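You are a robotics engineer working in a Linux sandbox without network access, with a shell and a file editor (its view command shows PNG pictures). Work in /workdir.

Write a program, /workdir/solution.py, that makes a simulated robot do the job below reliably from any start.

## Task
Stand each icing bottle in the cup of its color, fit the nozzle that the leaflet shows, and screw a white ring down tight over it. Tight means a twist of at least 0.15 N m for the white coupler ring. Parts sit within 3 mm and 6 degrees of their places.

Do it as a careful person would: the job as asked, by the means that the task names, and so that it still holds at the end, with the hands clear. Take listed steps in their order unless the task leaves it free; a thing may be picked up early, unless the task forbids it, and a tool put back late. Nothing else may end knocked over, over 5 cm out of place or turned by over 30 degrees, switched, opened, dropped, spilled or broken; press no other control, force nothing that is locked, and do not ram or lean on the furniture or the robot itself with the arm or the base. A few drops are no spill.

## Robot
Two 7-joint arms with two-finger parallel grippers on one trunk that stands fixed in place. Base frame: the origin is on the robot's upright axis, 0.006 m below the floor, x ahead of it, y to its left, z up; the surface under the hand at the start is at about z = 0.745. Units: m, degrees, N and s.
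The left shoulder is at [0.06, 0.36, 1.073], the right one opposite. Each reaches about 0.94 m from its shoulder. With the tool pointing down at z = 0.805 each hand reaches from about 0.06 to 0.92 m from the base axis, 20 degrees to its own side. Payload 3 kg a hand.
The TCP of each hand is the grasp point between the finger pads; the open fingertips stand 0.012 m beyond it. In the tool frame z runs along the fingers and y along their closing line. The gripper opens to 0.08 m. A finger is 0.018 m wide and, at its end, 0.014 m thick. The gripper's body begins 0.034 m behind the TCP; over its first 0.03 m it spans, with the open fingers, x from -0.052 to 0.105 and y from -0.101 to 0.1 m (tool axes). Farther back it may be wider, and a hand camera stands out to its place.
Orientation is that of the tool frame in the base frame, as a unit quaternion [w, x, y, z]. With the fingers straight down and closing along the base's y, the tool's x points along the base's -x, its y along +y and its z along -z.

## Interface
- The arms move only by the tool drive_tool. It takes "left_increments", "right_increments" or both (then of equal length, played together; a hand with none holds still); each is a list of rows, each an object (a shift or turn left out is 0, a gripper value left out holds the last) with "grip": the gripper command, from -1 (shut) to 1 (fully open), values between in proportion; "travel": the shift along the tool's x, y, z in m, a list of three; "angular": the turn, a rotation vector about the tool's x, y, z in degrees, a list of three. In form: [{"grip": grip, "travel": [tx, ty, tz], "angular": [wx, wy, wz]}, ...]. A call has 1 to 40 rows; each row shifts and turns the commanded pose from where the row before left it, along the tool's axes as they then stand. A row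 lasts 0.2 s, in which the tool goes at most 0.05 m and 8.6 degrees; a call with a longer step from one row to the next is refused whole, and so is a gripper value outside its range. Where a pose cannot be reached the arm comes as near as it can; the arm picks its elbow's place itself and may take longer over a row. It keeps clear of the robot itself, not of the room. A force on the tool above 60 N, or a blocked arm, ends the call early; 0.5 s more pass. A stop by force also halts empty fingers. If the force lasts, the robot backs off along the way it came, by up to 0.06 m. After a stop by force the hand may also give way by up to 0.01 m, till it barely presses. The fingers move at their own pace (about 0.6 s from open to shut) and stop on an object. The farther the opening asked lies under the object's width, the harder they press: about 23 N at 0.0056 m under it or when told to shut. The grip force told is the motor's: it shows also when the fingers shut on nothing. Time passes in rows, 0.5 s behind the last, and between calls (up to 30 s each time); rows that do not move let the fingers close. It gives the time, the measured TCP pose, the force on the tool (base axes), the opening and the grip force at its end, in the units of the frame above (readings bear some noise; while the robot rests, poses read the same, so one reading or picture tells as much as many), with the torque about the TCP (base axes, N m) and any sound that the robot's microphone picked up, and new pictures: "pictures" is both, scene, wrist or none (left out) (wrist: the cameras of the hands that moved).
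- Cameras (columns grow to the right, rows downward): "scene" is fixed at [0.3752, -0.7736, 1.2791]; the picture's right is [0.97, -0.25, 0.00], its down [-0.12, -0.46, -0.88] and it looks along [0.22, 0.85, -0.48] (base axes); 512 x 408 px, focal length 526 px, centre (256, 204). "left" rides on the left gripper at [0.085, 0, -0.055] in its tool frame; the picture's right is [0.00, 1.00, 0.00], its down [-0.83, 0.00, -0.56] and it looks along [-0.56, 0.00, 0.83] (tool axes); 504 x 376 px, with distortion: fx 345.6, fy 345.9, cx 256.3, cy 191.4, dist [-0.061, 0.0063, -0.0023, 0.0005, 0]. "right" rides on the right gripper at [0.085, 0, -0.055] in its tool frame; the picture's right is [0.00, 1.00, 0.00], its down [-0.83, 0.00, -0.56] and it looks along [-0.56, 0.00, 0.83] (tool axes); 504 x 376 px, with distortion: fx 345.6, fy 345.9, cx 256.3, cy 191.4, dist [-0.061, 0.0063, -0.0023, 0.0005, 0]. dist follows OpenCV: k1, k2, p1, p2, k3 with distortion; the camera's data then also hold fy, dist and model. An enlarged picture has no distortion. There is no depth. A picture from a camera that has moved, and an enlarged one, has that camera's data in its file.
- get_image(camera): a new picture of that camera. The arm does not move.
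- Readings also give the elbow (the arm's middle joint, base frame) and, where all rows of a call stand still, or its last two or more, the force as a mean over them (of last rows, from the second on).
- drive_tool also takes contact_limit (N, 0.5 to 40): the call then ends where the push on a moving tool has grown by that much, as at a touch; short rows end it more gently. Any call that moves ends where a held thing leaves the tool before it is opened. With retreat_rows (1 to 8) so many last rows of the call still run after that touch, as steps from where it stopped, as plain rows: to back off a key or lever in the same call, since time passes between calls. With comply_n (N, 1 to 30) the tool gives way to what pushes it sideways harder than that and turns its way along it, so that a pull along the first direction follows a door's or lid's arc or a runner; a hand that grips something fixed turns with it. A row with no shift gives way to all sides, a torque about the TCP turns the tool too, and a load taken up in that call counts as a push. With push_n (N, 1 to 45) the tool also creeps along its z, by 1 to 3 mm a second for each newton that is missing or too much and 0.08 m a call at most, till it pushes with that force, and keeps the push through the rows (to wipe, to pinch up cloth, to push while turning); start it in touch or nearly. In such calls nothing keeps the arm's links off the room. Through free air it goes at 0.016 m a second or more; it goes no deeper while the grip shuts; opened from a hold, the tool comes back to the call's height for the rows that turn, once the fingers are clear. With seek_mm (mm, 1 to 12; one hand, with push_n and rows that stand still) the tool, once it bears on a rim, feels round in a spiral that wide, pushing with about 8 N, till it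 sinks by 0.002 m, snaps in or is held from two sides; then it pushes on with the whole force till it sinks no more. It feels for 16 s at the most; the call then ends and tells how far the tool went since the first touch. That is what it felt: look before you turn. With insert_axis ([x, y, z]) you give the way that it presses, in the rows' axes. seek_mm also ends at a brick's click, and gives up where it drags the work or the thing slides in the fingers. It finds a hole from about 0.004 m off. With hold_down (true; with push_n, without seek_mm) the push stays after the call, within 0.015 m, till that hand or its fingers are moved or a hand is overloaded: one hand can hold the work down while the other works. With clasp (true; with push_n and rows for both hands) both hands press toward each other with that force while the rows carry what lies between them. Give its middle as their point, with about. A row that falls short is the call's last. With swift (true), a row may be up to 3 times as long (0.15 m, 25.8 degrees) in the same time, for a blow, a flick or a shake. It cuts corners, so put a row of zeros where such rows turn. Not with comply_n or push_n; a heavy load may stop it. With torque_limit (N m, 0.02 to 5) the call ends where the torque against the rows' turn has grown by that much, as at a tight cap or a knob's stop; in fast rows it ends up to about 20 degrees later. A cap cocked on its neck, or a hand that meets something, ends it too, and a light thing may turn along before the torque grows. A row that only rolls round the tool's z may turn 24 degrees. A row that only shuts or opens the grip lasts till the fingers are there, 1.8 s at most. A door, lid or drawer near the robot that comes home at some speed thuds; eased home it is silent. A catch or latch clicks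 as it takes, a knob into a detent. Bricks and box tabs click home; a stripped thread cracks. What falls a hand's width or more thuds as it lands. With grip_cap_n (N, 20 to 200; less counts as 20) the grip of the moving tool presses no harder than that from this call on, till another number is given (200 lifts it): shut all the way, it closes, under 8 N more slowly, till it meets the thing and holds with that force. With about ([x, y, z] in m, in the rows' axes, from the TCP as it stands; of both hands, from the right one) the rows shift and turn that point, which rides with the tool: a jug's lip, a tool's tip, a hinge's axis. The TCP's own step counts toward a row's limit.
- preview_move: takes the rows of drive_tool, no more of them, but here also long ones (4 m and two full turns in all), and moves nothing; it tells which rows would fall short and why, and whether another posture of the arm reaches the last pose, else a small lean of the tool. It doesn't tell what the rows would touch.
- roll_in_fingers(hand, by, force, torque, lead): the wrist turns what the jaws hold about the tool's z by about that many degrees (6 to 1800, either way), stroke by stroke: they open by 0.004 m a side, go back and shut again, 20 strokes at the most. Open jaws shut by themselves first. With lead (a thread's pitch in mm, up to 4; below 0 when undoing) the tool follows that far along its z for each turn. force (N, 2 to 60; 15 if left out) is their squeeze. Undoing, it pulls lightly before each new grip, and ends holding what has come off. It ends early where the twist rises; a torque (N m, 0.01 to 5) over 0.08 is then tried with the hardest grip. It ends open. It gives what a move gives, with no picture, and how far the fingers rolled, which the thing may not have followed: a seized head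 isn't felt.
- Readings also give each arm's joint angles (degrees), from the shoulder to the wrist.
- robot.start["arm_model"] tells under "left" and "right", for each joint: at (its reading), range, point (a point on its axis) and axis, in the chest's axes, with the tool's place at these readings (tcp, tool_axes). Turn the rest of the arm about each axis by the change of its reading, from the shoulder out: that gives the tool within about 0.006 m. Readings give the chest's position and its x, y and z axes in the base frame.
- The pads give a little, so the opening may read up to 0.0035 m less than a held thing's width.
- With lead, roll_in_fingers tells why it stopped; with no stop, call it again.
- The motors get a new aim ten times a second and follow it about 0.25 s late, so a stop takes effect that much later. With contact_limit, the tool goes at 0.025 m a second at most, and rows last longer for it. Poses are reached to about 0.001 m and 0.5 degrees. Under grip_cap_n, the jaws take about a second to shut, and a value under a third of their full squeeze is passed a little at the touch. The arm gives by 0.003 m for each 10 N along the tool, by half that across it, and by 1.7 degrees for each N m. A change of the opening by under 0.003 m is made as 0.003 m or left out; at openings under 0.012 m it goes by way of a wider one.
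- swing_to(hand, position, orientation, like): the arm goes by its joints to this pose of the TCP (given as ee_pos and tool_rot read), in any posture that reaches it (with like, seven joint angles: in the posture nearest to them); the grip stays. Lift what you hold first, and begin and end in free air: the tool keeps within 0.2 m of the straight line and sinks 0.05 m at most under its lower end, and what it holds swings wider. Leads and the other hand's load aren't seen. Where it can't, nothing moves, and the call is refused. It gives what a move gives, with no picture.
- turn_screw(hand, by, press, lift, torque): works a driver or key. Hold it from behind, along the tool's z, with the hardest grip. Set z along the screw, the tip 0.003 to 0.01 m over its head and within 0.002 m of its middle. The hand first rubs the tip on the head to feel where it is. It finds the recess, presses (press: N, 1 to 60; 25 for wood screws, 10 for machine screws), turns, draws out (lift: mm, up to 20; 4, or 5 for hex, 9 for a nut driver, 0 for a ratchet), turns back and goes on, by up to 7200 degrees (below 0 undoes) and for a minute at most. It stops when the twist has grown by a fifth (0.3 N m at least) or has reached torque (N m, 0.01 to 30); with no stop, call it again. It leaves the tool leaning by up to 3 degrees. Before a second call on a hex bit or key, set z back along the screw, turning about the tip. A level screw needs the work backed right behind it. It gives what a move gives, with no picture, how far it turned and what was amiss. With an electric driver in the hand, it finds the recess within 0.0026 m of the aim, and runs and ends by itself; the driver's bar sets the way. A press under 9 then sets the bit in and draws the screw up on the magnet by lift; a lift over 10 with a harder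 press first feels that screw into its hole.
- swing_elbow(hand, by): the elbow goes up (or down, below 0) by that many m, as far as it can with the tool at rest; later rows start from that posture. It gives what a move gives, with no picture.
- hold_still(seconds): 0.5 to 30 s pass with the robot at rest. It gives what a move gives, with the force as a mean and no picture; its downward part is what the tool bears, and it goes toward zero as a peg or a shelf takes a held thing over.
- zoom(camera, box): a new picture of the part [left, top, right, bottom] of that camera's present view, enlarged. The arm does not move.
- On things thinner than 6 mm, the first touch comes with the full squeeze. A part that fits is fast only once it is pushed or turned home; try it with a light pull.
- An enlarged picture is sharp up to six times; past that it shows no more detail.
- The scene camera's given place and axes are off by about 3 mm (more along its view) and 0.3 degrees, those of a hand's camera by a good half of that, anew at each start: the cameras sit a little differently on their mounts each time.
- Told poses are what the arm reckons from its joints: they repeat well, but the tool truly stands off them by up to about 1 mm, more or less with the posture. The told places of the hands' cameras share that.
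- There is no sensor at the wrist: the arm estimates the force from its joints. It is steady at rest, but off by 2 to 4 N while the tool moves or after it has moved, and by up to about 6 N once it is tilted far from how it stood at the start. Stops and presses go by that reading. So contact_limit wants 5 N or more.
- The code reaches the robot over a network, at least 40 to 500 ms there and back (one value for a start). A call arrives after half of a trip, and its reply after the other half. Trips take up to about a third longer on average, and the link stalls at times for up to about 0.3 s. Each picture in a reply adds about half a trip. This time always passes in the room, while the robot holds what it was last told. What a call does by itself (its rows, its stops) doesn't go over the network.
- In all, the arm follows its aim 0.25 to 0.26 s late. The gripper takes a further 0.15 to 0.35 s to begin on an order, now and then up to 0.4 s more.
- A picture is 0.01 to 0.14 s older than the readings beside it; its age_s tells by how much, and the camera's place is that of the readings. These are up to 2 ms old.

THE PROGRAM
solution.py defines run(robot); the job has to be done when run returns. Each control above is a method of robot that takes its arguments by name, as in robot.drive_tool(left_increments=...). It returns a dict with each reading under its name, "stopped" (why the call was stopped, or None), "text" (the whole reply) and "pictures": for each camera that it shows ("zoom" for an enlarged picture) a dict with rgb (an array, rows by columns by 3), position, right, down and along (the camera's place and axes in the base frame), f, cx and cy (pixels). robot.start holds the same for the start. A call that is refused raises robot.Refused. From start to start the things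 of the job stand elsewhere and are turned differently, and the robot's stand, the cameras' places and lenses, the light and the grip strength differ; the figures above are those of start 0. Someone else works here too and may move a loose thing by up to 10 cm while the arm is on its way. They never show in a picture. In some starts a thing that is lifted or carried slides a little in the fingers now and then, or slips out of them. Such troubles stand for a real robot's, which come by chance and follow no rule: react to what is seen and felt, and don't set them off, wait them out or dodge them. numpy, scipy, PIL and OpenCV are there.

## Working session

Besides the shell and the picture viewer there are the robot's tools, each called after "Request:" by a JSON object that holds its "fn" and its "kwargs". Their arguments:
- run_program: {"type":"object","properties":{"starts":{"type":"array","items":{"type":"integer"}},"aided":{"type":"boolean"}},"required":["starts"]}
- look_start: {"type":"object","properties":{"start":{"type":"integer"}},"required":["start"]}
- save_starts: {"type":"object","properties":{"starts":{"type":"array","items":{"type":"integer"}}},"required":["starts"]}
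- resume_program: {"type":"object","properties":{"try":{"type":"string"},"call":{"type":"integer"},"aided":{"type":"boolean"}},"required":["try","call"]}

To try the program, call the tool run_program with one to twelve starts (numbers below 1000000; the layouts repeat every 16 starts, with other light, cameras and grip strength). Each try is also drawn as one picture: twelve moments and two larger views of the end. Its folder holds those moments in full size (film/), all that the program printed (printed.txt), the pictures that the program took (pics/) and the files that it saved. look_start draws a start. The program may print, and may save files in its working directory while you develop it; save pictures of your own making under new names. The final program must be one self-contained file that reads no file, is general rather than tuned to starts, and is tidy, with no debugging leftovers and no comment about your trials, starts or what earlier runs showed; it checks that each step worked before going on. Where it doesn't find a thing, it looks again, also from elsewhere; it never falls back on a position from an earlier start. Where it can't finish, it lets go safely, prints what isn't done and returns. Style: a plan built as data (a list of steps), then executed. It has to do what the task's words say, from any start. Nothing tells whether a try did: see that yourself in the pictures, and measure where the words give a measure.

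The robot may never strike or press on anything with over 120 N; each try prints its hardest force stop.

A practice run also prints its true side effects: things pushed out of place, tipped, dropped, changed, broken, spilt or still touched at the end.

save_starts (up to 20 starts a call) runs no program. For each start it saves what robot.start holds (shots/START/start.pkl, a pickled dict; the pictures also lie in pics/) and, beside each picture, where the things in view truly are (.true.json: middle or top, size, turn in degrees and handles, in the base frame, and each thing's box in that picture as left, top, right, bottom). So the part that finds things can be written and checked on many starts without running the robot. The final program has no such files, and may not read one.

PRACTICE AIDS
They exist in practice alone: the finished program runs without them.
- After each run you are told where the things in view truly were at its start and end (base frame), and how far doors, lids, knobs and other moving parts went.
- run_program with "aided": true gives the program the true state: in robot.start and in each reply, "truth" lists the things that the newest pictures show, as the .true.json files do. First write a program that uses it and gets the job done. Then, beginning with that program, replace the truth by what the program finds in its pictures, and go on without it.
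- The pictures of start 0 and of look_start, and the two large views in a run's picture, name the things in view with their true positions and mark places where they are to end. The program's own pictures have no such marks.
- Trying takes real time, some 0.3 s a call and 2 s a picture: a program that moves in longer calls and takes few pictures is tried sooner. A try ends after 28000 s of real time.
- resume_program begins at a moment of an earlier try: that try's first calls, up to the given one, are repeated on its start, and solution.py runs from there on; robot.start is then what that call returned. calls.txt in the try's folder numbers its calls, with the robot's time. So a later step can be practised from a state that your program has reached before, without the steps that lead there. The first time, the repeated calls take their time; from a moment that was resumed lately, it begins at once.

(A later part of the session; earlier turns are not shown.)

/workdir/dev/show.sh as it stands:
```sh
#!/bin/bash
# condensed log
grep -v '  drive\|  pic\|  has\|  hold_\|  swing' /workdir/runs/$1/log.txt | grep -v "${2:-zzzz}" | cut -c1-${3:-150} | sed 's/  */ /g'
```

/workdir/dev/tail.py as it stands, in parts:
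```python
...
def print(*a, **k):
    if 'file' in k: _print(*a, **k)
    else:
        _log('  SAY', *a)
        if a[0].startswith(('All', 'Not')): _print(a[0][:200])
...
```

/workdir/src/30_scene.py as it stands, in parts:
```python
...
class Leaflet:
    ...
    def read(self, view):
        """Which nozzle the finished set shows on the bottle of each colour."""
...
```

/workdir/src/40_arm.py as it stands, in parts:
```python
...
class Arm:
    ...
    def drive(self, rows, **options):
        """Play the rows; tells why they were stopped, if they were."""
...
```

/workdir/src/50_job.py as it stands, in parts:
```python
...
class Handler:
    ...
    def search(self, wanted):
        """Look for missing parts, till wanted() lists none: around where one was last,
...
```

Request:
{"fn": "run_program", "kwargs": {"starts": [113,102,104,106,111,124], "aided": true}}

```text
start 113: the program ran to its end; ended at 1279 s after 888 calls; force stops 0; side effects: none; picture: runs/026_start113/film.png
truly, at the start (base frame, m): pink icing bottle middle [0.619, 0.355, 0.78], turned -11.0 degrees; gold star nozzle middle [0.698, -0.332, 0.758], turned 34.0 degrees; yellow icing bottle middle [0.758, -0.088, 0.78], turned 155.0 degrees; silver round nozzle middle [0.696, -0.186, 0.746], turned -113.0 degrees; green icing bottle middle [0.549, -0.119, 0.78], turned -145.0 degrees; blue ribbon nozzle middle [0.834, -0.191, 0.758], turned 34.0 degrees; white coupler ring middle [0.653, -0.197, 0.745], turned -114.0 degrees; white coupler ring middle [0.546, -0.197, 0.745], turned 4.0 degrees; white coupler ring middle [0.632, -0.373, 0.745], turned -76.0 degrees; leaflet middle [0.894, 0.133, 0.87], turned -76.0 degrees; nozzle peg board middle [0.773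, -0.248, 0.746], turned -81.0 degrees
truly, at the end (base frame, m): pink icing bottle middle [0.633, 0.071, 0.784], turned -1.0 degrees; gold star nozzle middle [0.633, 0.071, 0.839], turned 104.0 degrees; yellow icing bottle middle [0.646, -0.014, 0.784], turned -156.0 degrees; silver round nozzle middle [0.646, -0.014, 0.839], turned 155.0 degrees; green icing bottle middle [0.659, -0.099, 0.784], turned -52.0 degrees; blue ribbon nozzle middle [0.659, -0.099, 0.839], turned 81.0 degrees; white coupler ring middle [0.633, 0.071, 0.816], turned 98.0 degrees; white coupler ring middle [0.646, -0.014, 0.816], turned -163.0 degrees; white coupler ring middle [0.659, -0.099, 0.816], turned -168.0 degrees
All done.

start 102: the program ran to its end; ended at 1215 s after 699 calls; force stops 0; side effects: none; picture: runs/026_start102/film.png
truly, at the start (base frame, m): pink icing bottle middle [0.614, 0.332, 0.787], turned -142.0 degrees; gold star nozzle middle [0.663, -0.206, 0.763], turned 18.0 degrees; yellow icing bottle middle [0.711, 0.266, 0.787], turned -151.0 degrees; silver round nozzle middle [0.738, 0.151, 0.763], turned -144.0 degrees; green icing bottle middle [0.513, 0.22, 0.787], turned 118.0 degrees; blue ribbon nozzle middle [0.854, -0.08, 0.763], turned 83.0 degrees; white coupler ring middle [0.555, -0.034, 0.749], turned 122.0 degrees; white coupler ring middle [0.816, 0.036, 0.749], turned -109.0 degrees; white coupler ring middle [0.602, -0.272, 0.749], turned -119.0 degrees; nozzle peg board middle [0.809, -0.126, 0.75], turned -76.0 degrees
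truly, at the end (base frame, m): pink icing bottle middle [0.636, 0.181, 0.791], turned -94.0 degrees; gold star nozzle middle [0.637, 0.181, 0.85], turned -10.0 degrees; yellow icing bottle middle [0.659, 0.093, 0.791], turned -123.0 degrees; silver round nozzle middle [0.659, 0.093, 0.85], turned -85.0 degrees; green icing bottle middle [0.683, 0.006, 0.791], turned 156.0 degrees; blue ribbon nozzle middle [0.683, 0.006, 0.85], turned -111.0 degrees; white coupler ring middle [0.636, 0.181, 0.825], turned -63.0 degrees; white coupler ring middle [0.659, 0.093, 0.825], turned 17.0 degrees; white coupler ring middle [0.683, 0.006, 0.825], turned 47.0 degrees
All done.

start 104: the program ran to its end; ended at 1620 s after 870 calls; force stops 0; side effects: none; picture: runs/026_start104/film.png
truly, at the start (base frame, m): pink icing bottle middle [0.563, 0.409, 0.788], turned 150.0 degrees; gold star nozzle middle [0.811, -0.106, 0.767], turned -170.0 degrees; yellow icing bottle middle [0.425, 0.002, 0.788], turned -105.0 degrees; silver round nozzle middle [0.496, -0.174, 0.767], turned -119.0 degrees; green icing bottle middle [0.642, 0.192, 0.788], turned -5.0 degrees; blue ribbon nozzle middle [0.586, -0.015, 0.771], turned -79.0 degrees; white coupler ring middle [0.525, -0.251, 0.754], turned 11.0 degrees; white coupler ring middle [0.56, -0.152, 0.754], turned -86.0 degrees; white coupler ring middle [0.556, -0.366, 0.754], turned 108.0 degrees; nozzle peg board middle [0.649, -0.211, 0.755], turned -88.0 degrees; leaflet middle [0.865, 0.148, 0.87], turned -104.0 degrees
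truly, at the end (base frame, m): pink icing bottle middle [0.546, 0.116, 0.792], turned 179.0 degrees; gold star nozzle middle [0.546, 0.116, 0.845], turned -157.0 degrees; yellow icing bottle middle [0.55, 0.035, 0.792], turned -91.0 degrees; silver round nozzle middle [0.55, 0.035, 0.845], turned -100.0 degrees; green icing bottle middle [0.553, -0.047, 0.792], turned 38.0 degrees; blue ribbon nozzle middle [0.553, -0.046, 0.845], turned 160.0 degrees; white coupler ring middle [0.55, 0.035, 0.822], turned -15.0 degrees; white coupler ring middle [0.546, 0.116, 0.822], turned -69.0 degrees; white coupler ring middle [0.553, -0.047, 0.822], turned 105.0 degrees
All done.

start 106: the program ran to its end; ended at 2058 s after 1173 calls; force stops 0; side effects: none; picture: runs/026_start106/film.png
truly, at the start (base frame, m): pink icing bottle middle [0.715, 0.115, 0.782], turned -22.0 degrees; gold star nozzle middle [0.698, -0.205, 0.75], turned 42.0 degrees; yellow icing bottle middle [0.527, 0.336, 0.782], turned -174.0 degrees; silver round nozzle middle [0.655, -0.107, 0.764], turned -115.0 degrees; green icing bottle middle [0.779, -0.078, 0.782], turned 86.0 degrees; blue ribbon nozzle middle [0.746, -0.449, 0.76], turned 109.0 degrees; white coupler ring middle [0.78, 0.002, 0.747], turned -1.0 degrees; white coupler ring middle [0.554, -0.177, 0.747], turned -114.0 degrees; white coupler ring middle [0.551, -0.311, 0.747], turned -53.0 degrees; nozzle peg board middle [0.779, -0.26, 0.748], turned -81.0 degrees
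truly, at the end (base frame, m): pink icing bottle middle [0.636, 0.056, 0.786], turned 19.0 degrees; gold star nozzle middle [0.636, 0.056, 0.842], turned -132.0 degrees; yellow icing bottle middle [0.65, -0.029, 0.786], turned -159.0 degrees; silver round nozzle middle [0.668, -0.114, 0.753], turned 60.0 degrees; green icing bottle middle [0.515, -0.083, 0.782], turned 78.0 degrees; blue ribbon nozzle middle [0.746, -0.449, 0.76], turned 109.0 degrees; white coupler ring middle [0.636, 0.056, 0.818], turned 85.0 degrees; white coupler ring middle [0.554, -0.177, 0.747], turned -114.0 degrees; white coupler ring middle [0.551, -0.311, 0.747], turned -53.0 degrees
Not done: clear the caddy; stand the green bottle in its cup; fit the nozzle on the yellow bottle; fit the nozzle on the green bottle; put a ring on the yellow bottle; screw the ring on the yellow bot

start 111: the program ran to its end; ended at 1068 s after 697 calls; force stops 0; side effects: none; picture: runs/026_start111/film.png
truly, at the start (base frame, m): pink icing bottle middle [0.671, 0.326, 0.787], turned 30.0 degrees; gold star nozzle middle [0.48, -0.162, 0.763], turned -21.0 degrees; yellow icing bottle middle [0.74, 0.031, 0.787], turned -49.0 degrees; silver round nozzle middle [0.855, -0.243, 0.763], turned 82.0 degrees; green icing bottle middle [0.482, 0.043, 0.787], turned -31.0 degrees; blue ribbon nozzle middle [0.455, -0.057, 0.763], turned -36.0 degrees; white coupler ring middle [0.87, -0.148, 0.749], turned -133.0 degrees; white coupler ring middle [0.642, -0.227, 0.749], turned -109.0 degrees; white coupler ring middle [0.524, -0.257, 0.749], turned 105.0 degrees; nozzle peg board middle [0.725, -0.127, 0.75], turned -86.0 degrees
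truly, at the end (base frame, m): pink icing bottle middle [0.614, 0.207, 0.791], turned -19.0 degrees; gold star nozzle middle [0.614, 0.207, 0.85], turned -29.0 degrees; yellow icing bottle middle [0.619, 0.116, 0.791], turned -87.0 degrees; silver round nozzle middle [0.619, 0.116, 0.85], turned 30.0 degrees; green icing bottle middle [0.625, 0.026, 0.791], turned -113.0 degrees; blue ribbon nozzle middle [0.624, 0.025, 0.85], turned -117.0 degrees; white coupler ring middle [0.619, 0.116, 0.825], turned -168.0 degrees; white coupler ring middle [0.614, 0.207, 0.825], turned -170.0 degrees; white coupler ring middle [0.625, 0.026, 0.825], turned -34.0 degrees
All done.

start 124: the program ran to its end; ended at 1088 s after 622 calls; force stops 0; side effects: none; picture: runs/026_start124/film.png
truly, at the start (base frame, m): pink icing bottle middle [0.466, 0.201, 0.776], turned -61.0 degrees; gold star nozzle middle [0.469, -0.258, 0.754], turned 90.0 degrees; yellow icing bottle middle [0.675, -0.112, 0.776], turned -93.0 degrees; silver round nozzle middle [0.405, -0.139, 0.754], turned -160.0 degrees; green icing bottle middle [0.639, 0.133, 0.776], turned -40.0 degrees; blue ribbon nozzle middle [0.537, -0.34, 0.744], turned 77.0 degrees; white coupler ring middle [0.447, -0.045, 0.741], turned 52.0 degrees; white coupler ring middle [0.524, -0.578, 0.741], turned -123.0 degrees; white coupler ring middle [0.787, -0.46, 0.741], turned 48.0 degrees; nozzle peg board middle [0.606, -0.369, 0.742], turned -107.0 degrees
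truly, at the end (base frame, m): pink icing bottle middle [0.557, -0.029, 0.78], turned 37.0 degrees; gold star nozzle middle [0.558, -0.029, 0.836], turned -129.0 degrees; yellow icing bottle middle [0.557, -0.115, 0.78], turned 87.0 degrees; silver round nozzle middle [0.557, -0.115, 0.836], turned 45.0 degrees; green icing bottle middle [0.556, -0.201, 0.78], turned 59.0 degrees; blue ribbon nozzle middle [0.557, -0.201, 0.836], turned 176.0 degrees; white coupler ring middle [0.557, -0.029, 0.812], turned -149.0 degrees; white coupler ring middle [0.556, -0.201, 0.812], turned 68.0 degrees; white coupler ring middle [0.557, -0.115, 0.812], turned -25.0 degrees
All done.
```

```bash
cd /workdir; cat > dev/sum.sh <<'E'
#!/bin/bash
# events of note
for d in /workdir/runs/$1*; do r=$(basename $d); echo "## $r ey $(grep -h ' drive l \| swing l ' $d/log.txt | grep -o 'ey [0-9.]*' | sort | tail -1 | cut -c4-) pics $(grep -c '  pic' $d/log.txt) T $(grep TWIST $d/log.txt | awk '{print $NF}' | tr '\n' ' ') wr $(grep -c WRIGGLE $d/log.txt) slid $(grep -c SLID $d/log.txt)"
grep 'SETBACK\|LOST\|NEW\|== search\|Traceback\|heard\|leant' $d/log.txt | sed 's/ drive.*!!//; s/ hold_.*!!//; s/  */ /g' | cut -d' ' -f2,5- | cut -c1-${3:-105} | head -${2:-12}; done
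E
chmod +x dev/sum.sh; dev/sum.sh 026 14
```

```text
## 026_start102 ey 0.44 pics 118 T 0.40 0.28 0.30  wr 0 slid 0
286 SETBACK the blue nozzle is no longer where it was
296 SETBACK the blue nozzle is no longer where it was
## 026_start104 ey 0.42 pics 134 T 0.36 0.23 0.24  wr 2 slid 0
71 SETBACK the fingers missed the blue nozzle
90 SETBACK the fingers missed the blue nozzle
112 SETBACK the fingers missed the blue nozzle
131 SETBACK the fingers missed the blue nozzle
153 SETBACK the fingers missed the blue nozzle
172 SETBACK the fingers missed the blue nozzle
190 SETBACK the fingers missed the blue nozzle
209 SETBACK the fingers missed the blue nozzle
227 SETBACK the fingers missed the blue nozzle
246 SETBACK the fingers missed the blue nozzle
## 026_start106 ey 0.39 pics 226 T 0.27  wr 18 slid 1
41 SETBACK no camera can get a view of the place
70 LOST 25 gold nozzle [ 532.5 -107.9 765.5] t27 m0.72 err[-5.5 23.1 5.5]/0
70 NEW 25 gold nozzle [ 538.3 -131.2 759.2] t0 m0.64 err[ 0.3 -0.2 -0.8]/0
70 SETBACK no camera can get a view of the place
71 SETBACK no camera can get a view of the place
72 SETBACK no camera can get a view of the place
73 SETBACK no camera can get a view of the place
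74 SETBACK no camera can get a view of the place
75 SETBACK no camera can get a view of the place
76 SETBACK no camera can get a view of the place
77 SETBACK no camera can get a view of the place
78 SETBACK no camera can get a view of the place
307 SETBACK stopped in row 3 (right hand): the held thing left the tool; the commanded pose is now the me
308 SETBACK the green bottle slipped out of the fingers
## 026_start111 ey 0.45 pics 112 T 0.40 0.34 0.26  wr 1 slid 0
230 LOST 57 silver nozzle [ 588.9 -126.9 763.6] t0 m0.75 err[ 9.9 10.1 0.6]/0
230 NEW 57 silver nozzle [ 579.3 -137.1 763.3] t0 m0.79 err[ 0.3 -0.1 0.3]/0
## 026_start113 ey 0.42 pics 123 T 0.27 0.17 0.24 0.09 0.17 0.20  wr 0 slid 1
47 LOST 21 silver nozzle [ 546.7 -196.5 760.1] t0 m0.45 err[-149.3 -10.5 14.1]/105
47 NEW 21 silver nozzle [ 628.7 -120.9 765.5] t81 m0.36 err[-67.3 65.1 19.5]/105
51 LOST 23 silver nozzle [ 628.7 -120.9 765.5] t81 m0.36 err[-67.3 65.1 19.5]/105
51 NEW 23 silver nozzle [ 695.5 -185.3 747.7] t102 m0.58 err[-0.5 0.7 1.7]/105
613 SETBACK the ring may not be tight yet
784 SETBACK the ring may not be tight yet
835 SETBACK the ring may not be tight yet
## 026_start124 ey 0.40 pics 105 T 0.37 0.22 0.24  wr 1 slid 1
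51 LOST 21 gold nozzle [ 469.2 -257.4 751.8] t0 m0.50 err[29.2 58.6 -2.2]/0
56 NEW 23 gold nozzle [ 440. -315.4 753.3] t0 m0.63 err[ 0. 0.6 -0.7]/0
84 LOST 29 blue nozzle [ 512.3 -399.6 758.2] t27 m0.72 err[-1.7 27.4 4.2]/0
84 NEW 29 blue nozzle [ 513.7 -426.7 754.3] t0 m0.74 err[-0.3 0.3 0.3]/0
```

```bash
cd /workdir; sq(){ sed 's/ j \[.*//; s/  */ /g' | cut -d' ' -f2,5- | cut -c1-130; }; awk '$1>=55 && $1<=71' runs/026_start104/log.txt | grep -v 'pic\|hold_\|cup' | sq; dev/show.sh 026_start104 'cup' | awk '$1>=246' | grep 'blue' | head -5 | cut -d' ' -f2,5-; echo; awk '$1>=278 && $1<=286' runs/026_start102/log.txt | grep -v 'hold_\|cup\|drive' | sq; echo;  awk '$1>=205 && $1<=230' runs/026_start111/log.txt | grep 'PICK\|PUT\|lower\|inhand\|WRI' | sq; grep -h -B1 ' l .* ey 0.4[3-9]' runs/026*/log.txt | grep 'ey 0.4[3-9]' | sed 's/F \[.* j/j/; s/  */ /g' | head
```

```text
55 drive r 1 [0.5132, -0.1747, 0.8649] F [-2.6, -1.4, -0.9] Tz -0.02 w 0.08
56 drive r 4 [0.6014, -0.0153, 0.8653] F [-3.3, -1.5, -2.2] Tz -0.11 w 0.08
58 drive r 18 [0.573, -0.0234, 0.8654] F [-2.7, -3.1, -0.7] Tz 0.05 w 0.08
59 seen 23 blue nozzle [586.3 -15.4 772.8] t0 m0.62 err[ 0.3 -0.4 1.8]/0 d [0.3 0.3 0.8]
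59 PICK blue nozzle left cost 4.00 pitch 0 lean 0 twist -35 open 51 at [586.3 -15.4 767.3] tilt 0
60 drive r 9 [0.51, -0.31, 1.1236] F [-3.6, 0.1, -0.7] Tz -0.06 w 0.08
61 swing r 0 [0.3594, -0.3403, 1.1524] F [-1.6, -3.2, -2.3] Tz -0.11 w 0.08
62 drive l 11 [0.5841, -0.0167, 0.8641] F [0.1, 1.2, 0.0] Tz -0.09 w 0.08
63 drive l 1 [0.5866, -0.0155, 0.8233] F [0.9, 0.8, -0.3] Tz -0.1 w 0.08
64 drive l 1 [0.5866, -0.0158, 0.8227] F [0.7, 0.9, 0.2] Tz -0.08 w 0.0512
67 drive l 12 cl [0.5864, -0.0146, 0.7674] F [0.7, 0.8, 2.1] Tz 0.0 w 0.0512
69 drive l 1 [0.5808, -0.0202, 0.7675] F [-9.0, -6.5, 2.2] Tz -0.17 w 0.0328
70 drive l 1 [0.5809, -0.0202, 0.7676] F [0.2, 1.5, 1.2] Tz 0.04 w 0.0504
71 drive l 3 [0.586, -0.0153, 0.8224] F [0.4, 0.7, 0.2] Tz 0.06 w 0.0504
71 SETBACK the fingers missed the blue nozzle
71 SAY clear the caddy: the fingers missed the blue nozzle
71 == recover
246 SETBACK the fingers missed the blue nozzle
246 SAY clear the caddy: the fingers missed the blue nozzle
311 seen 65 blue nozzle [585.2 -16.9 771.9] t0 m0.65 err[-0.8 0.1 0.9]/0 d [ 0.4 0.9 -0.6]
416 seen 85 blue nozzle [584.8 -16.5 772.1] t4 m0.62 err[-1.2 0.5 1.1]/0 d [-1.3 -0.6 0.2]
454 seen 92 blue nozzle [585.2 -16.6 773.9] t0 m0.63 err[-0.8 0.4 2.9]/0 d [1.2 0.8 1.7]

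278 swing l 0 [0.3594, 0.3408, 1.1529] F [0.0, 1.3, 1.2] Tz 0.05 w 0.0532
280 pic 71
282 pic 72
282 seen 72 blue nozzle [854.1 -80.7 764.3] t0 m0.64 err[ 0.1 -0.7 1.3]/0 d [ 0.4 -0.8 -0.5]
282 PICK blue nozzle right cost 5.05 pitch 24 lean 24 twist 51 open 54 at [851.3 -81.5 759.2] tilt 0
286 pic 73
286 SETBACK the blue nozzle is no longer where it was
286 SAY fit the nozzle on the green bottle: the blue nozzle is no longer where it was
286 == recover

213 inhand0 silver nozzle m0.75 d [ 0.1 -0. ] size 0.988 true off [-0.6 -0.9 0.7] tilt 0
213 PUT right cost 3.13 pitch 24 lean 24 twist -51 open 54 at [ 586.3 -126.3 757.2] tilt 0
220 lower 1.3 aim [-0.3 -1.8] end [0.9 1.1 1.3]
 409 698.8 27 drive l 20 [0.635, 0.1814, 0.8492] j [-29, 40, 48, 113, -42, 45, -162] ey 0.43 
 421 720.4 27 drive l 20 [0.6343, 0.1821, 0.8464] j [-29, 40, 48, 113, -43, 45, -162] ey 0.43 
 422 721.8 27 drive l 3 [0.6352, 0.1818, 0.8485] j [-29, 40, 49, 113, -43, 46, -162] ey 0.43 
 423 722.8 27 drive l 1 [0.6353, 0.1816, 0.8536] j [-29, 40, 49, 113, -42, 46, -162] ey 0.43 
 431 739.2 27 drive l 20 [0.6332, 0.1829, 0.8453] j [-31, 42, 51, 113, -46, 46, -160] ey 0.44 
 432 740.6 27 drive l 3 [0.6353, 0.1816, 0.8462] j [-31, 42, 51, 112, -45, 47, -161] ey 0.44 
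 433 741.6 27 drive l 1 [0.6354, 0.1817, 0.8515] j [-31, 42, 52, 113, -45, 47, -161] ey 0.44 
 465 788.3 27 drive l 4 [0.6347, 0.1814, 0.8499] j [-29, 40, 49, 113, -42, 46, -137] ey 0.43 
 466 789.7 27 drive l 1 [0.6348, 0.1814, 0.8497] j [-29, 40, 49, 113, -42, 46, -137] ey 0.43 
 357 527.7 20 drive l 20 [0.6131, 0.2078, 0.8543] j [-31, 34, 47, 120, -38, 41, -164] ey 0.43 
```

```bash
cd /workdir; python3 - <<'E'
import re,glob
for f in sorted(glob.glob('runs/026_start1[12][34]/log.txt')):
    L=open(f).read().split('\n'); out=[]
    for i,l in enumerate(L):
        if '== tighten' in l: out=[f[14:-8],l.split()[-1],l.split()[0]]
        m=re.search(r'turn z (\S+) T (\S+) F \[(.*?)\] off \[(.*?)\]',l)
        if m:
            F=[float(x) for x in m[3].split()]; o=[float(x) for x in m[4].split()]
            if F[2]>25: out.append('%s/%.0f/%.0f'%(m[2],F[2],(o[0]**2+o[1]**2)**.5))
        if 'TWIST' in l: print(*out,'idle',[re.search(r'Tz (\S+)',L[k])[1] for k in range(i-4,i)],L[i-1].split()[4],l.split()[-1],l.split()[0])
E
```

```text
113 pink 413 0.19/29/1 0.11/38/1 0.29/40/1 0.42/45/1 0.29/50/1 0.09/44/1 0.3/42/1 idle ['0.05', '0.05', '-0.06', '-0.03'] r 0.27 495
113 yellow 527 0.22/30/0 0.34/35/1 0.35/42/1 0.28/47/1 0.25/47/1 0.41/46/1 0.28/46/0 idle ['0.17', '0.1', '0.09', '0.17'] r 0.17 607
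113 yellow 614 0.09/28/1 0.2/38/1 0.14/45/2 0.44/45/2 0.22/44/2 0.26/46/2 0.32/49/2 idle ['0.1', '0.04', '0.12', '0.02'] r 0.24 664
113 green 697 0.1/32/0 0.31/37/1 0.19/41/2 0.27/44/2 0.25/46/2 0.27/48/2 0.16/48/1 idle ['0.17', '0.04', '0.2', '0.18'] r 0.09 777
113 green 785 0.18/28/0 0.24/38/1 0.17/44/2 0.21/45/2 0.26/44/2 0.28/45/2 0.28/45/2 idle ['0.03', '0.24', '-0.04', '0.1'] r 0.17 828
113 green 836 0.18/30/1 0.44/38/2 0.46/43/2 0.45/45/2 0.31/45/2 0.24/45/2 0.24/46/2 idle ['0.13', '0.1', '0.1', '0.13'] r 0.20 879
124 pink 331 0.35/28/1 0.48/37/1 0.46/44/2 0.49/42/1 0.52/45/2 0.45/44/2 0.55/44/2 idle ['0.04', '0.18', '0.13', '0.16'] r 0.37 394
124 yellow 434 0.4/28/0 0.53/39/1 0.36/44/1 0.32/44/2 0.25/45/2 0.3/46/2 0.55/45/2 idle ['0.13', '0.08', '0.16', '0.19'] r 0.22 511
124 green 548 0.48/28/0 0.5/39/0 0.44/48/1 0.29/46/1 0.38/48/1 0.41/44/1 0.41/44/1 idle ['0.11', '0.14', '0.15', '0.14'] r 0.24 613
```

```bash
cd /workdir; wc -l src/*.py; cat src/50_job.py
```

```text
   90 src/00_head.py
  174 src/10_shapes.py
   56 src/15_gripper.py
  282 src/20_vision.py
  297 src/30_scene.py
  158 src/40_arm.py
  179 src/45_planner.py
  507 src/50_job.py
 1743 total
# ------------------------------------------------------------------------ handling

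ENTRY = {'bottle': 20 * MM, 'nozzle': 10 * MM, 'ring': 45 * MM}  # how deep each part goes onto its seat
IN_FINGERS = (0, 1, 10, 0, 0, 0, 5)  # what one camera can tell of a held part, in the tool's axes


class Handler:
    """Looks at things and moves them, with one hand at a time while the other one rests."""

    def __init__(self, robot):
        self.arms = [Arm(robot, side) for side in ('left', 'right')]
        self.arm = self.arms[0]  # the one at work
        self.held = None         # the part in its fingers, posed in the tool's frame
        self.first_sight = None  # and how it looked when it was taken
        self.scene = None
        self.surveys = 0

    def use(self, arm):
        for other in self.arms:
            if other is not arm:
                self.park(other)
        self.arm = arm

    def park(self, arm):
        if norm(arm.tool.pos - arm.rest.pos) > 0.02:
            self.arm = arm
            self.travel(arm.rest.shifted([0.15, -0.03 * arm.sign, -0.03]))
            arm.fold()

    def travel(self, goal):
        """Go to a pose by a clear route; a held part comes down slowly at the end."""
        arm = self.arm
        arm.raise_elbow()
        load = self.held.skin[::8] if self.held else None
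        route = Room(self.scene).route(arm, goal, load) if self.scene else [goal]
        for pose in route:
            if self.held and pose.pos[2] < arm.tool.pos[2] - 5 * MM:
                arm.feel(pose, 5 * MM, 10)
            else:
                arm.move(pose)

    # Looking

    def survey(self):
        """Look over the whole table, from other places each time."""
        forward, aside, height = ((0, 0, 1.06), (0.07, -0.06, 1.03), (-0.03, -0.03, 1.0))[self.surveys % 3]
        self.surveys += 1
        views = []
        for arm, ys in zip(self.arms, ((0.32, 0.18, 0.02), (-0.5, -0.32, -0.14))):
            self.use(arm)
            for x, y, lean in [(0.46, y, 22) for y in ys] + [(0.62, y, 12) for y in ys[::-1]]:
                rot = turn(X, 8 if y > 0.3 else 0) @ turn(Y, lean) @ DOWN
                self.travel(Pose(np.array([x + forward, y + aside, height]), rot))
                if arm.opening < 0.07:
                    arm.grip(0.08)
                views.append(self.look())
        self.scene = self.scene or Scene(views)
        self.scene.discover(views, closely=False)

    def look(self):
        return self.arm.look(self.scene and self.scene.leaflet)

    def views_of(self, point, distance, count, headings=range(0, 360, 30), favourite=None):
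        """Views of a point from several sides, all by the favourite arm if it can, else by the nearer one."""
        room, views = Room(self.scene), []
        for arm in sorted(self.arms, key=lambda arm: (arm is not favourite, self.remoteness(arm, point))):
            poses = room.viewpoints(arm, point, distance, count, headings)
            if len(poses) >= min(count, 2):
                self.use(arm)
                for pose in poses:
                    self.travel(pose)
                    views.append(self.look())
                return views
        raise Unseen('no camera can get a view of the place')

    def remoteness(self, arm, point):
        return norm(arm.shoulder - point) - 0.1 * (arm is self.arm)

    def inspect(self, point, favourite=None):
        self.scene.update(self.views_of(point, 0.18, 2, favourite=favourite))

    def verify(self, parts):
        """Look closely at those parts of which there is some doubt."""
        for part in parts:
            if part in self.scene.parts and (part.match < CERTAIN or part.tilt > 10):
                with suppress(Unseen):
                    self.inspect(part.middle)

    def search(self, wanted):
        """Look for missing parts, till wanted() lists none: around where one was last,
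        all over the table, and where it may hide."""
        scene = self.scene
        foot = scene.leaflet.frame.world(np.outer([-0.45, 0, 0.45], scene.leaflet.width * X))
        nooks = [scene.board, *(cup.middle for cup in scene.cups.values()), *foot]
        traces = [part.middle for part in scene.lost if part.colour in wanted()][-2:]
        for place in [*traces, None, *nooks, None]:
            if not wanted():
                return
            known = list(scene.parts)
            with suppress(Unseen):
                if place is None:
                    self.survey()
                else:
                    scene.update(self.views_of(np.append(place[:2], scene.table + 0.02), 0.3, 3))
            self.verify([part for part in scene.parts if part not in known])
        if wanted():
            scene.lost.clear()
            raise DeadEnd(f'no {" or ".join(wanted())} part is to be seen')

    # Taking and setting down

    def pick_up(self, part, hold):
        self.use(hold.arm)
        arm, hover = hold.arm, hold.tool.shifted(-HOVER * hold.tool.axis)
        self.travel(hover)
        arm.grip(hold.opening)
        view = self.look()
        seen = refine(part, [view], LEVEL, self.scene.things([part]))
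        if self.scene.showing(part, [view]) and (seen.match < 0.3 or norm(seen.middle - part.middle) > 5 * MM):
            raise Setback(f'the {part} is no longer where it was')
        arm.settle(hover, 1.2 * MM)
        arm.feel(hold.tool, 5 * MM, 9)
        if norm(arm.tool.pos - hold.tool.pos) > 4 * MM:
            arm.back_off()
            raise Setback(f'something is in the way of the {part}')
        arm.settle(hold.tool, 1 * MM)
        arm.grip(0)
        if not -5 * MM < arm.opening - width_at(part, hold.tool) < 6 * MM:
            arm.grip(hold.opening)
            arm.back_off()
            raise Setback(f'the fingers missed the {part}')
        self.scene.parts.remove(part)
        in_hand = arm.tool.inverse() @ hold.part.pose
        self.held = replace(part, seated=False,
                            pose=Pose(in_hand.pos * (X + Z), hold.tool.rot.T @ hold.part.pose.rot))
        self.first_sight = self.sight_of(self.held, self.look())

    def carried(self):
        """The held part, where it is now."""
        return replace(self.held, pose=self.arm.tool @ self.held.pose)

    def sight_of(self, held, view):
        """How far out along the fingers, and how big, a held part looks."""
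        tool = self.arm.tool
        seen = refine(replace(held, pose=tool @ held.pose), [view], IN_FINGERS, axes=tool.rot)
        return replace(seen, pose=tool.inverse() @ seen.pose)

    def has_slid(self, view):
        before, now = self.first_sight, self.sight_of(self.first_sight, view)
        return (abs(now.scale / before.scale - 1) > 0.04 or norm(now.middle - before.middle) > 2 * MM
                or now.match < 0.6 * before.match)

    def set_down(self, seat=None, support=None):
        """Put the held part on its seat, or on the table if it cannot go there as it is held,
        and look at the result."""
        arm, target = self.arm, (seat or self.carried()).middle
        for _ in range(4):
            transfer = Transfer(self.scene, self.arms, self.carried(), seat, target)
            hold = transfer.setting_down(arm, self.held.pose.inverse())
            if not hold:
                raise Setback(f'there is no room to set the {self.held} down')
            if seat and norm(hold.part.middle - seat.middle) < MM:
                seat, down = None, self.seat_on(support, hold.tool)
            else:
                self.travel(hold.tool.shifted(1.1 * AMPLE * Z))
                down = self.lower(hold.tool, 0) < 15 * MM
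            if down:
                self.let_go(hold.opening)
                self.inspect(hold.part.middle, arm)
                return
        raise Setback(f'the {self.held} does not go down')

    def seat_on(self, support, tool):
        """Bring the held part down on its support; tells whether it went home."""
        entry = ENTRY[self.held.kind] * self.held.scale
        self.travel(tool.shifted((entry + 1.1 * AMPLE) * Z))
        view = self.look()
        seen = refine(support, [view], LEVEL, self.scene.things([support]) + [self.carried()])
        steady = seen.match > 0.25 and norm(seen.middle - support.middle) < 5 * MM
        if self.has_slid(view) or not (steady or support.fast):
            return False
        tool = tool.shifted(steady * (seen.middle - support.middle) / 2)
        if self.lower(tool, min(entry, 20 * MM)) > 4 * MM:
            self.arm.wriggle()
            self.check_held()
        return self.arm.tool.pos[2] - tool.pos[2] < 5 * MM

    def lower(self, tool, entry):
        """Lower the held part till it bears on something; tells how far short of the pose that was."""
        arm, near = self.arm, tool.shifted((entry + 4 * MM) * Z)
        arm.move(tool.shifted((arm.tool.pos - tool.pos) * Z))
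        if not arm.feel(near, 5 * MM, 8):
            arm.settle(near)
            arm.feel(tool.shifted(-8 * MM * Z))
        self.check_held()
        return arm.tool.pos[2] - tool.pos[2]

    def check_held(self):
        if self.held and self.arm.opening < 8 * MM:
            part, self.held = self.carried(), None
            self.scene.lost.append(part)
            raise Setback(f'the {part} slipped out of the fingers')

    def let_go(self, opening):
        self.scene.parts.append(self.carried())
        self.held = None
        self.arm.grip(opening)
        self.arm.back_off()

    def recover(self):
        """After a setback: end up with an empty hand."""
        self.arm.wait(0.8)
        self.check_held()
        if self.held:
            try:
                self.set_down()
            finally:
                self.check_held()
                if self.held:
                    self.arm.feel(self.arm.tool.shifted((self.scene.table - self.arm.tool.pos[2]) * Z), 5 * MM)
                    self.let_go(self.arm.opening + 15 * MM)


# ------------------------------------------------------------------------ screwing

THREAD = 3 * MM  # nominal pitch
STROKE = 290     # how far the wrist turns at a time
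TIGHT = 0.15     # N m


class Press:
    """Bears down with the fingertips.  The arm gives, so its aim lies deeper than the tool."""
    GIVE, GIVE_ACROSS, CREEP = 0.52 * MM, 0.2 * MM, 0.13 * MM  # for each newton

    def __init__(self, arm, spot):
        self.arm, self.offset = arm, np.zeros(3)
        arm.settle(arm.upright(spot, -STROKE / 2))
        self.spot, self.idle = spot, arm.force

    def __enter__(self):
        if not self.arm.feel(self.arm.tool.shifted(-18 * MM * Z), 2 * MM, 6):
            raise Setback('the fingertips found no ring')
        return self

    def bear(self, newtons):
        """Push straight down with this force."""
        arm = self.arm
        for _ in range(9):
            force = arm.force - self.idle
            more = np.clip(newtons - force[2], -14, 14)
            if abs(more) < 2.5 and norm(force[:2]) < 5:
                return
            across = (self.CREEP * more * unit((arm.shoulder - arm.tool.pos) * (X + Y))
                      + self.GIVE_ACROSS * force + 0.3 * (self.spot - arm.tool.pos))
            by = across * (X + Y) - self.GIVE * more * Z
            self.offset += by
            self.check(arm.shift(by, 2))

    def turn(self, newtons, degrees, step):
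        """Turn under a push; tells the height of the fingertips and the torque at the end."""
        self.bear(newtons)
        self.check(self.arm.roll(degrees, step))
        return self.arm.tool.pos[2] - FINGERTIP, self.arm.torque[2]

    def check(self, stopped):
        if stopped:
            self.offset = np.zeros(3)
            raise Setback(stopped)

    def __exit__(self, *failure):
        self.arm.shift(-self.offset, 3)
        self.arm.shift(5 * MM * Z, 1)


def over(ring):
    """Where the tool stands just before its fingertips touch a ring's top."""
    return ring.station(RING.height) + (FINGERTIP + 5 * MM) * Z


def run_down(arm, ring):
    """Spin a ring down its thread, stroke by stroke, till it sinks no more."""
    before = np.inf
    for _ in range(7):
        with Press(arm, over(ring)) as press:
            top, _ = press.turn(15, STROKE, 15)
        ring.pose = ring.pose.shifted((top - ring.station(RING.height)[2]) * Z)
        arm.roll(-STROKE, 24)
        if before - top < 0.55 * THREAD * ring.scale * STROKE / 360:
            return
        before = top


def wrench(arm, ring):
    """Turn a ring hard, under a push that keeps the bottle from spinning in its cup.
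    Tells the twist, as the mean of several readings against those of the free hand."""
    with Press(arm, over(ring)) as press:
        torques = [press.turn(newtons, 24, 6.1)[1] for newtons in (30, 38, 45, 45, 45, 45, 45)]
    idle = []
    for _ in range(4):
        arm.roll(24, 6.1)
        idle.append(arm.torque[2])
    return np.mean(torques[-4:]) - np.mean(idle)


# ------------------------------------------------------------------------- the job

KINDS = ('cup', 'bottle', 'nozzle', 'ring')  # a finished stack, from the bottom up
SEATS = {'bottle': 0, 'nozzle': 77 * MM, 'ring': 75 * MM}  # nominal heights over the cup's floor, as first put on
RING_RUN = 8 * MM                                          # how far a ring screws down from there
PLAY = {'bottle': 4.5 * MM, 'nozzle': 3.5 * MM, 'ring': 2.5 * MM}


class Job(Handler):
    """The steps of the job, and the tests of whether they are done."""

    def __init__(self, robot):
        super().__init__(robot)
        self.nozzle_for = {}
        self.fitted = {icing: [] for icing in ICINGS}
        self.tight = set()
        self.stock_taken = False
        self.walled_in = []

    def read_leaflet(self):
        leaflet = self.scene.leaflet
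        facing = angle_about(-Y, leaflet.frame.rot[:, 0], Z)
        for distance, askew in ((0.26, 0), (0.34, 20), (0.3, -20)):
            with suppress(Unseen):
                self.nozzle_for = leaflet.read(*self.views_of(leaflet.last_picture, distance, 1, [facing + askew]))
                return
        raise Setback('the leaflet could not be read')

    def take_stock(self):
        """Make sure of all the parts, and note those that the bottles in their cups would wall in."""
        scene = self.scene
        self.inspect(np.mean([cup.middle for cup in scene.cups.values()], 0))
        self.verify(list(scene.parts))
        with suppress(DeadEnd):
            self.search(lambda: [colour for kind in SHAPES for colour in scene.missing(kind)])
        finished = copy(scene)
        finished.parts = [Thing(shape, scene.scale, Pose(cup.station(SEATS[shape.name]), np.eye(3)))
                          for cup in scene.cups.values() for shape in (BOTTLE, NOZZLES['gold'], RING)]
        self.walled_in = [part for part in scene.parts if part.kind != 'bottle'
                          and not Transfer(finished, self.arms, part).picking_up(within=DETOUR + 2.5)]
        self.stock_taken = True

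    def stack(self, icing):
        """The cup of this colour and the parts that are known to sit on it, from the bottom up."""
        return [self.scene.cups[icing], *itertools.takewhile(self.scene.parts.count, self.fitted[icing])]

    def is_fitted(self, kind, icing):
        return self.scene and len(self.stack(icing)) > KINDS.index(kind)

    def is_tight(self, icing):
        return icing in self.tight

    def loose(self):
        return [part for part in self.scene.parts if not any(part in self.stack(icing) for icing in ICINGS)]

    def in_the_way(self):
        """Nozzles and rings that the bottles yet to come would stand on or wall in."""
        cups = [self.scene.cups[icing] for icing in ICINGS if self.scene and not self.is_fitted('bottle', icing)]
        return [part for cup in cups for part in self.loose() if part.kind != 'bottle'
                and (norm(part.middle - cup.middle) < 0.06 or part in self.walled_in)]

    def clear_caddy(self):
        """Move one such part to the free table."""
        for part in self.in_the_way():
            self.inspect(part.middle)
            if part not in self.in_the_way() or self.carry(part):
                return
        raise DeadEnd('there is no room to take what is in the way')

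    def carry(self, part, seat=None, support=None):
        """Move a part toward its seat, or first a neighbour that blocks it; tells whether that could be done."""
        hold = Transfer(self.scene, self.arms, part, seat).picking_up()
        if hold:
            self.pick_up(part, hold)
            self.set_down(seat, support)
            return True
        for other in sorted(self.loose(), key=lambda other: norm(other.middle - part.middle))[1:4]:
            without = copy(self.scene)
            without.parts = [kept for kept in self.scene.parts if kept is not other]
            if Transfer(without, self.arms, part).picking_up():
                self.inspect(other.middle)
                hold = other in self.scene.parts and Transfer(self.scene, self.arms, other).picking_up()
                if hold:
                    self.pick_up(other, hold)
                    self.set_down()
                    return True
        return False

    def fit(self, kind, icing):
        """Bring a part onto its seat, or one stage nearer to it."""
        colour = {'bottle': icing, 'nozzle': self.nozzle_for.get(icing), 'ring': 'white'}[kind]
        below = self.stack(icing)
        support = below[kind != 'bottle']

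        def candidates():
            return sorted((part for part in self.loose() if part.colour == colour),
                          key=lambda part: norm((part.middle - support.middle)[:2]))

        def on_seat():
            for part in candidates():
                off = part.pose.pos - support.station(SEATS[kind])
                if norm(off[:2]) < PLAY[kind] and -7 * MM < off[2] < 4 * MM and part.tilt < 6:
                    return part
            return None

        self.search(lambda: [] if candidates() else [colour])
        part = candidates()[0]
        self.inspect(part.middle)
        if part in candidates() and self.stack(icing) == below and not on_seat():
            seat = replace(part, pose=Pose(support.station(SEATS[kind]), np.eye(3)))
            if not self.carry(part, seat, support):
                raise DeadEnd(f'there is no room to take the {part}')
        part = on_seat()
        if part and self.stack(icing) == below:
            part.seated, part.pose = True, part.placed(part.middle, np.eye(3)).pose
            self.fitted[icing] = below[1:] + [part]

    def tighten(self, icing):
        """Screw the ring down with the fingertips on its top, which makes the stack one piece."""
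        _, bottle, _, ring = stack = self.stack(icing)
        arm = min(self.arms, key=lambda arm: arm.strain(arm.upright(over(ring))) + self.remoteness(arm, ring.middle))
        for part in stack:
            part.fast = True
        if arm is not self.arm:
            self.inspect(ring.middle, arm)
        self.use(arm)
        self.travel(arm.upright(over(ring) + HOVER * Z, -STROKE / 2))
        arm.grip(32.5 * MM * ring.scale)
        arm.settle(arm.upright(over(ring) + HOVER * Z, -STROKE / 2), 1.2 * MM)
        arm.feel(arm.upright(over(ring), -STROKE / 2), 5 * MM)
        try:
            run_down(arm, ring)
            twist = wrench(arm, ring)
        finally:
            arm.grip(0.05)
            arm.back_off()
        self.inspect(ring.middle, arm)
        print(f'the ring on the {icing} bottle took {twist:.2f} N m')
        if ring.pose.pos[2] > bottle.station(SEATS['ring'] - RING_RUN)[2] + 2.5 * MM:
            raise Setback('the ring did not go down its thread')
        if twist < 1.3 * TIGHT:
            raise Setback('the ring may not be tight yet')
        self.tight.add(icing)


Step = namedtuple('Step', 'name action done needs tries')


def make_plan(job):
    """The steps in their order; each names the steps that have to be done before it."""
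    look, read = 'look over the table', 'read the leaflet'
    names = {'bottle': 'stand the {} bottle in its cup', 'nozzle': 'fit the nozzle on the {} bottle',
             'ring': 'put a ring on the {} bottle', 'screw': 'screw the ring on the {} bottle tight'}

    def fitting(kind, icing, *needs):
        return Step(names[kind].format(icing), partial(job.fit, kind, icing),
                    partial(job.is_fitted, kind, icing), [need.format(icing) for need in needs], 8)

    plan = [Step(look, job.survey, lambda: job.scene, [], 2),
            Step(read, job.read_leaflet, lambda: job.nozzle_for, [look], 1),
            Step('find all the parts', job.take_stock, lambda: job.stock_taken, [look], 2),
            Step('clear the caddy', job.clear_caddy, lambda: not job.in_the_way(), [look], 10)]
    plan += [fitting('bottle', icing, look) for icing in ICINGS]
    plan += [fitting('nozzle', icing, names['bottle'], read) for icing in ICINGS]
    for icing in ICINGS:
        plan += [fitting('ring', icing, names['nozzle']),
                 Step(names['screw'].format(icing), partial(job.tighten, icing),
                      partial(job.is_tight, icing), [names['ring'].format(icing)], 2)]
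    return plan


def run(robot):
    """Work at the first step that is open and can be taken, till there is none;
    then go through the plan again for the steps that were given up."""
    job = Job(robot)
    plan = make_plan(job)

    def attempt(name, action):
        """Tells the setback, if there was one."""
        try:
            action()
        except (Setback, robot.Refused) as setback:
            print(f'{name}: {setback}')
            return setback
        return None

    def undone():
        return [step.name for step in plan if not step.done()]

    def next_step(tries):
        return next((step for step in plan if step.name in undone() and tries[step.name] < step.tries
                     and not set(step.needs) & set(undone())), None)

    for _ in range(3):
        tries = Counter()
        while step := next_step(tries):
            setback = attempt(step.name, step.action)
            tries[step.name] += step.tries if isinstance(setback, DeadEnd) else 1
            if setback:
                attempt('empty the hand', job.recover)
    for arm in job.arms:
        attempt('clear the hands', partial(job.park, arm))
    print('Not done: ' + '; '.join(undone()) if undone() else 'All done.')
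```

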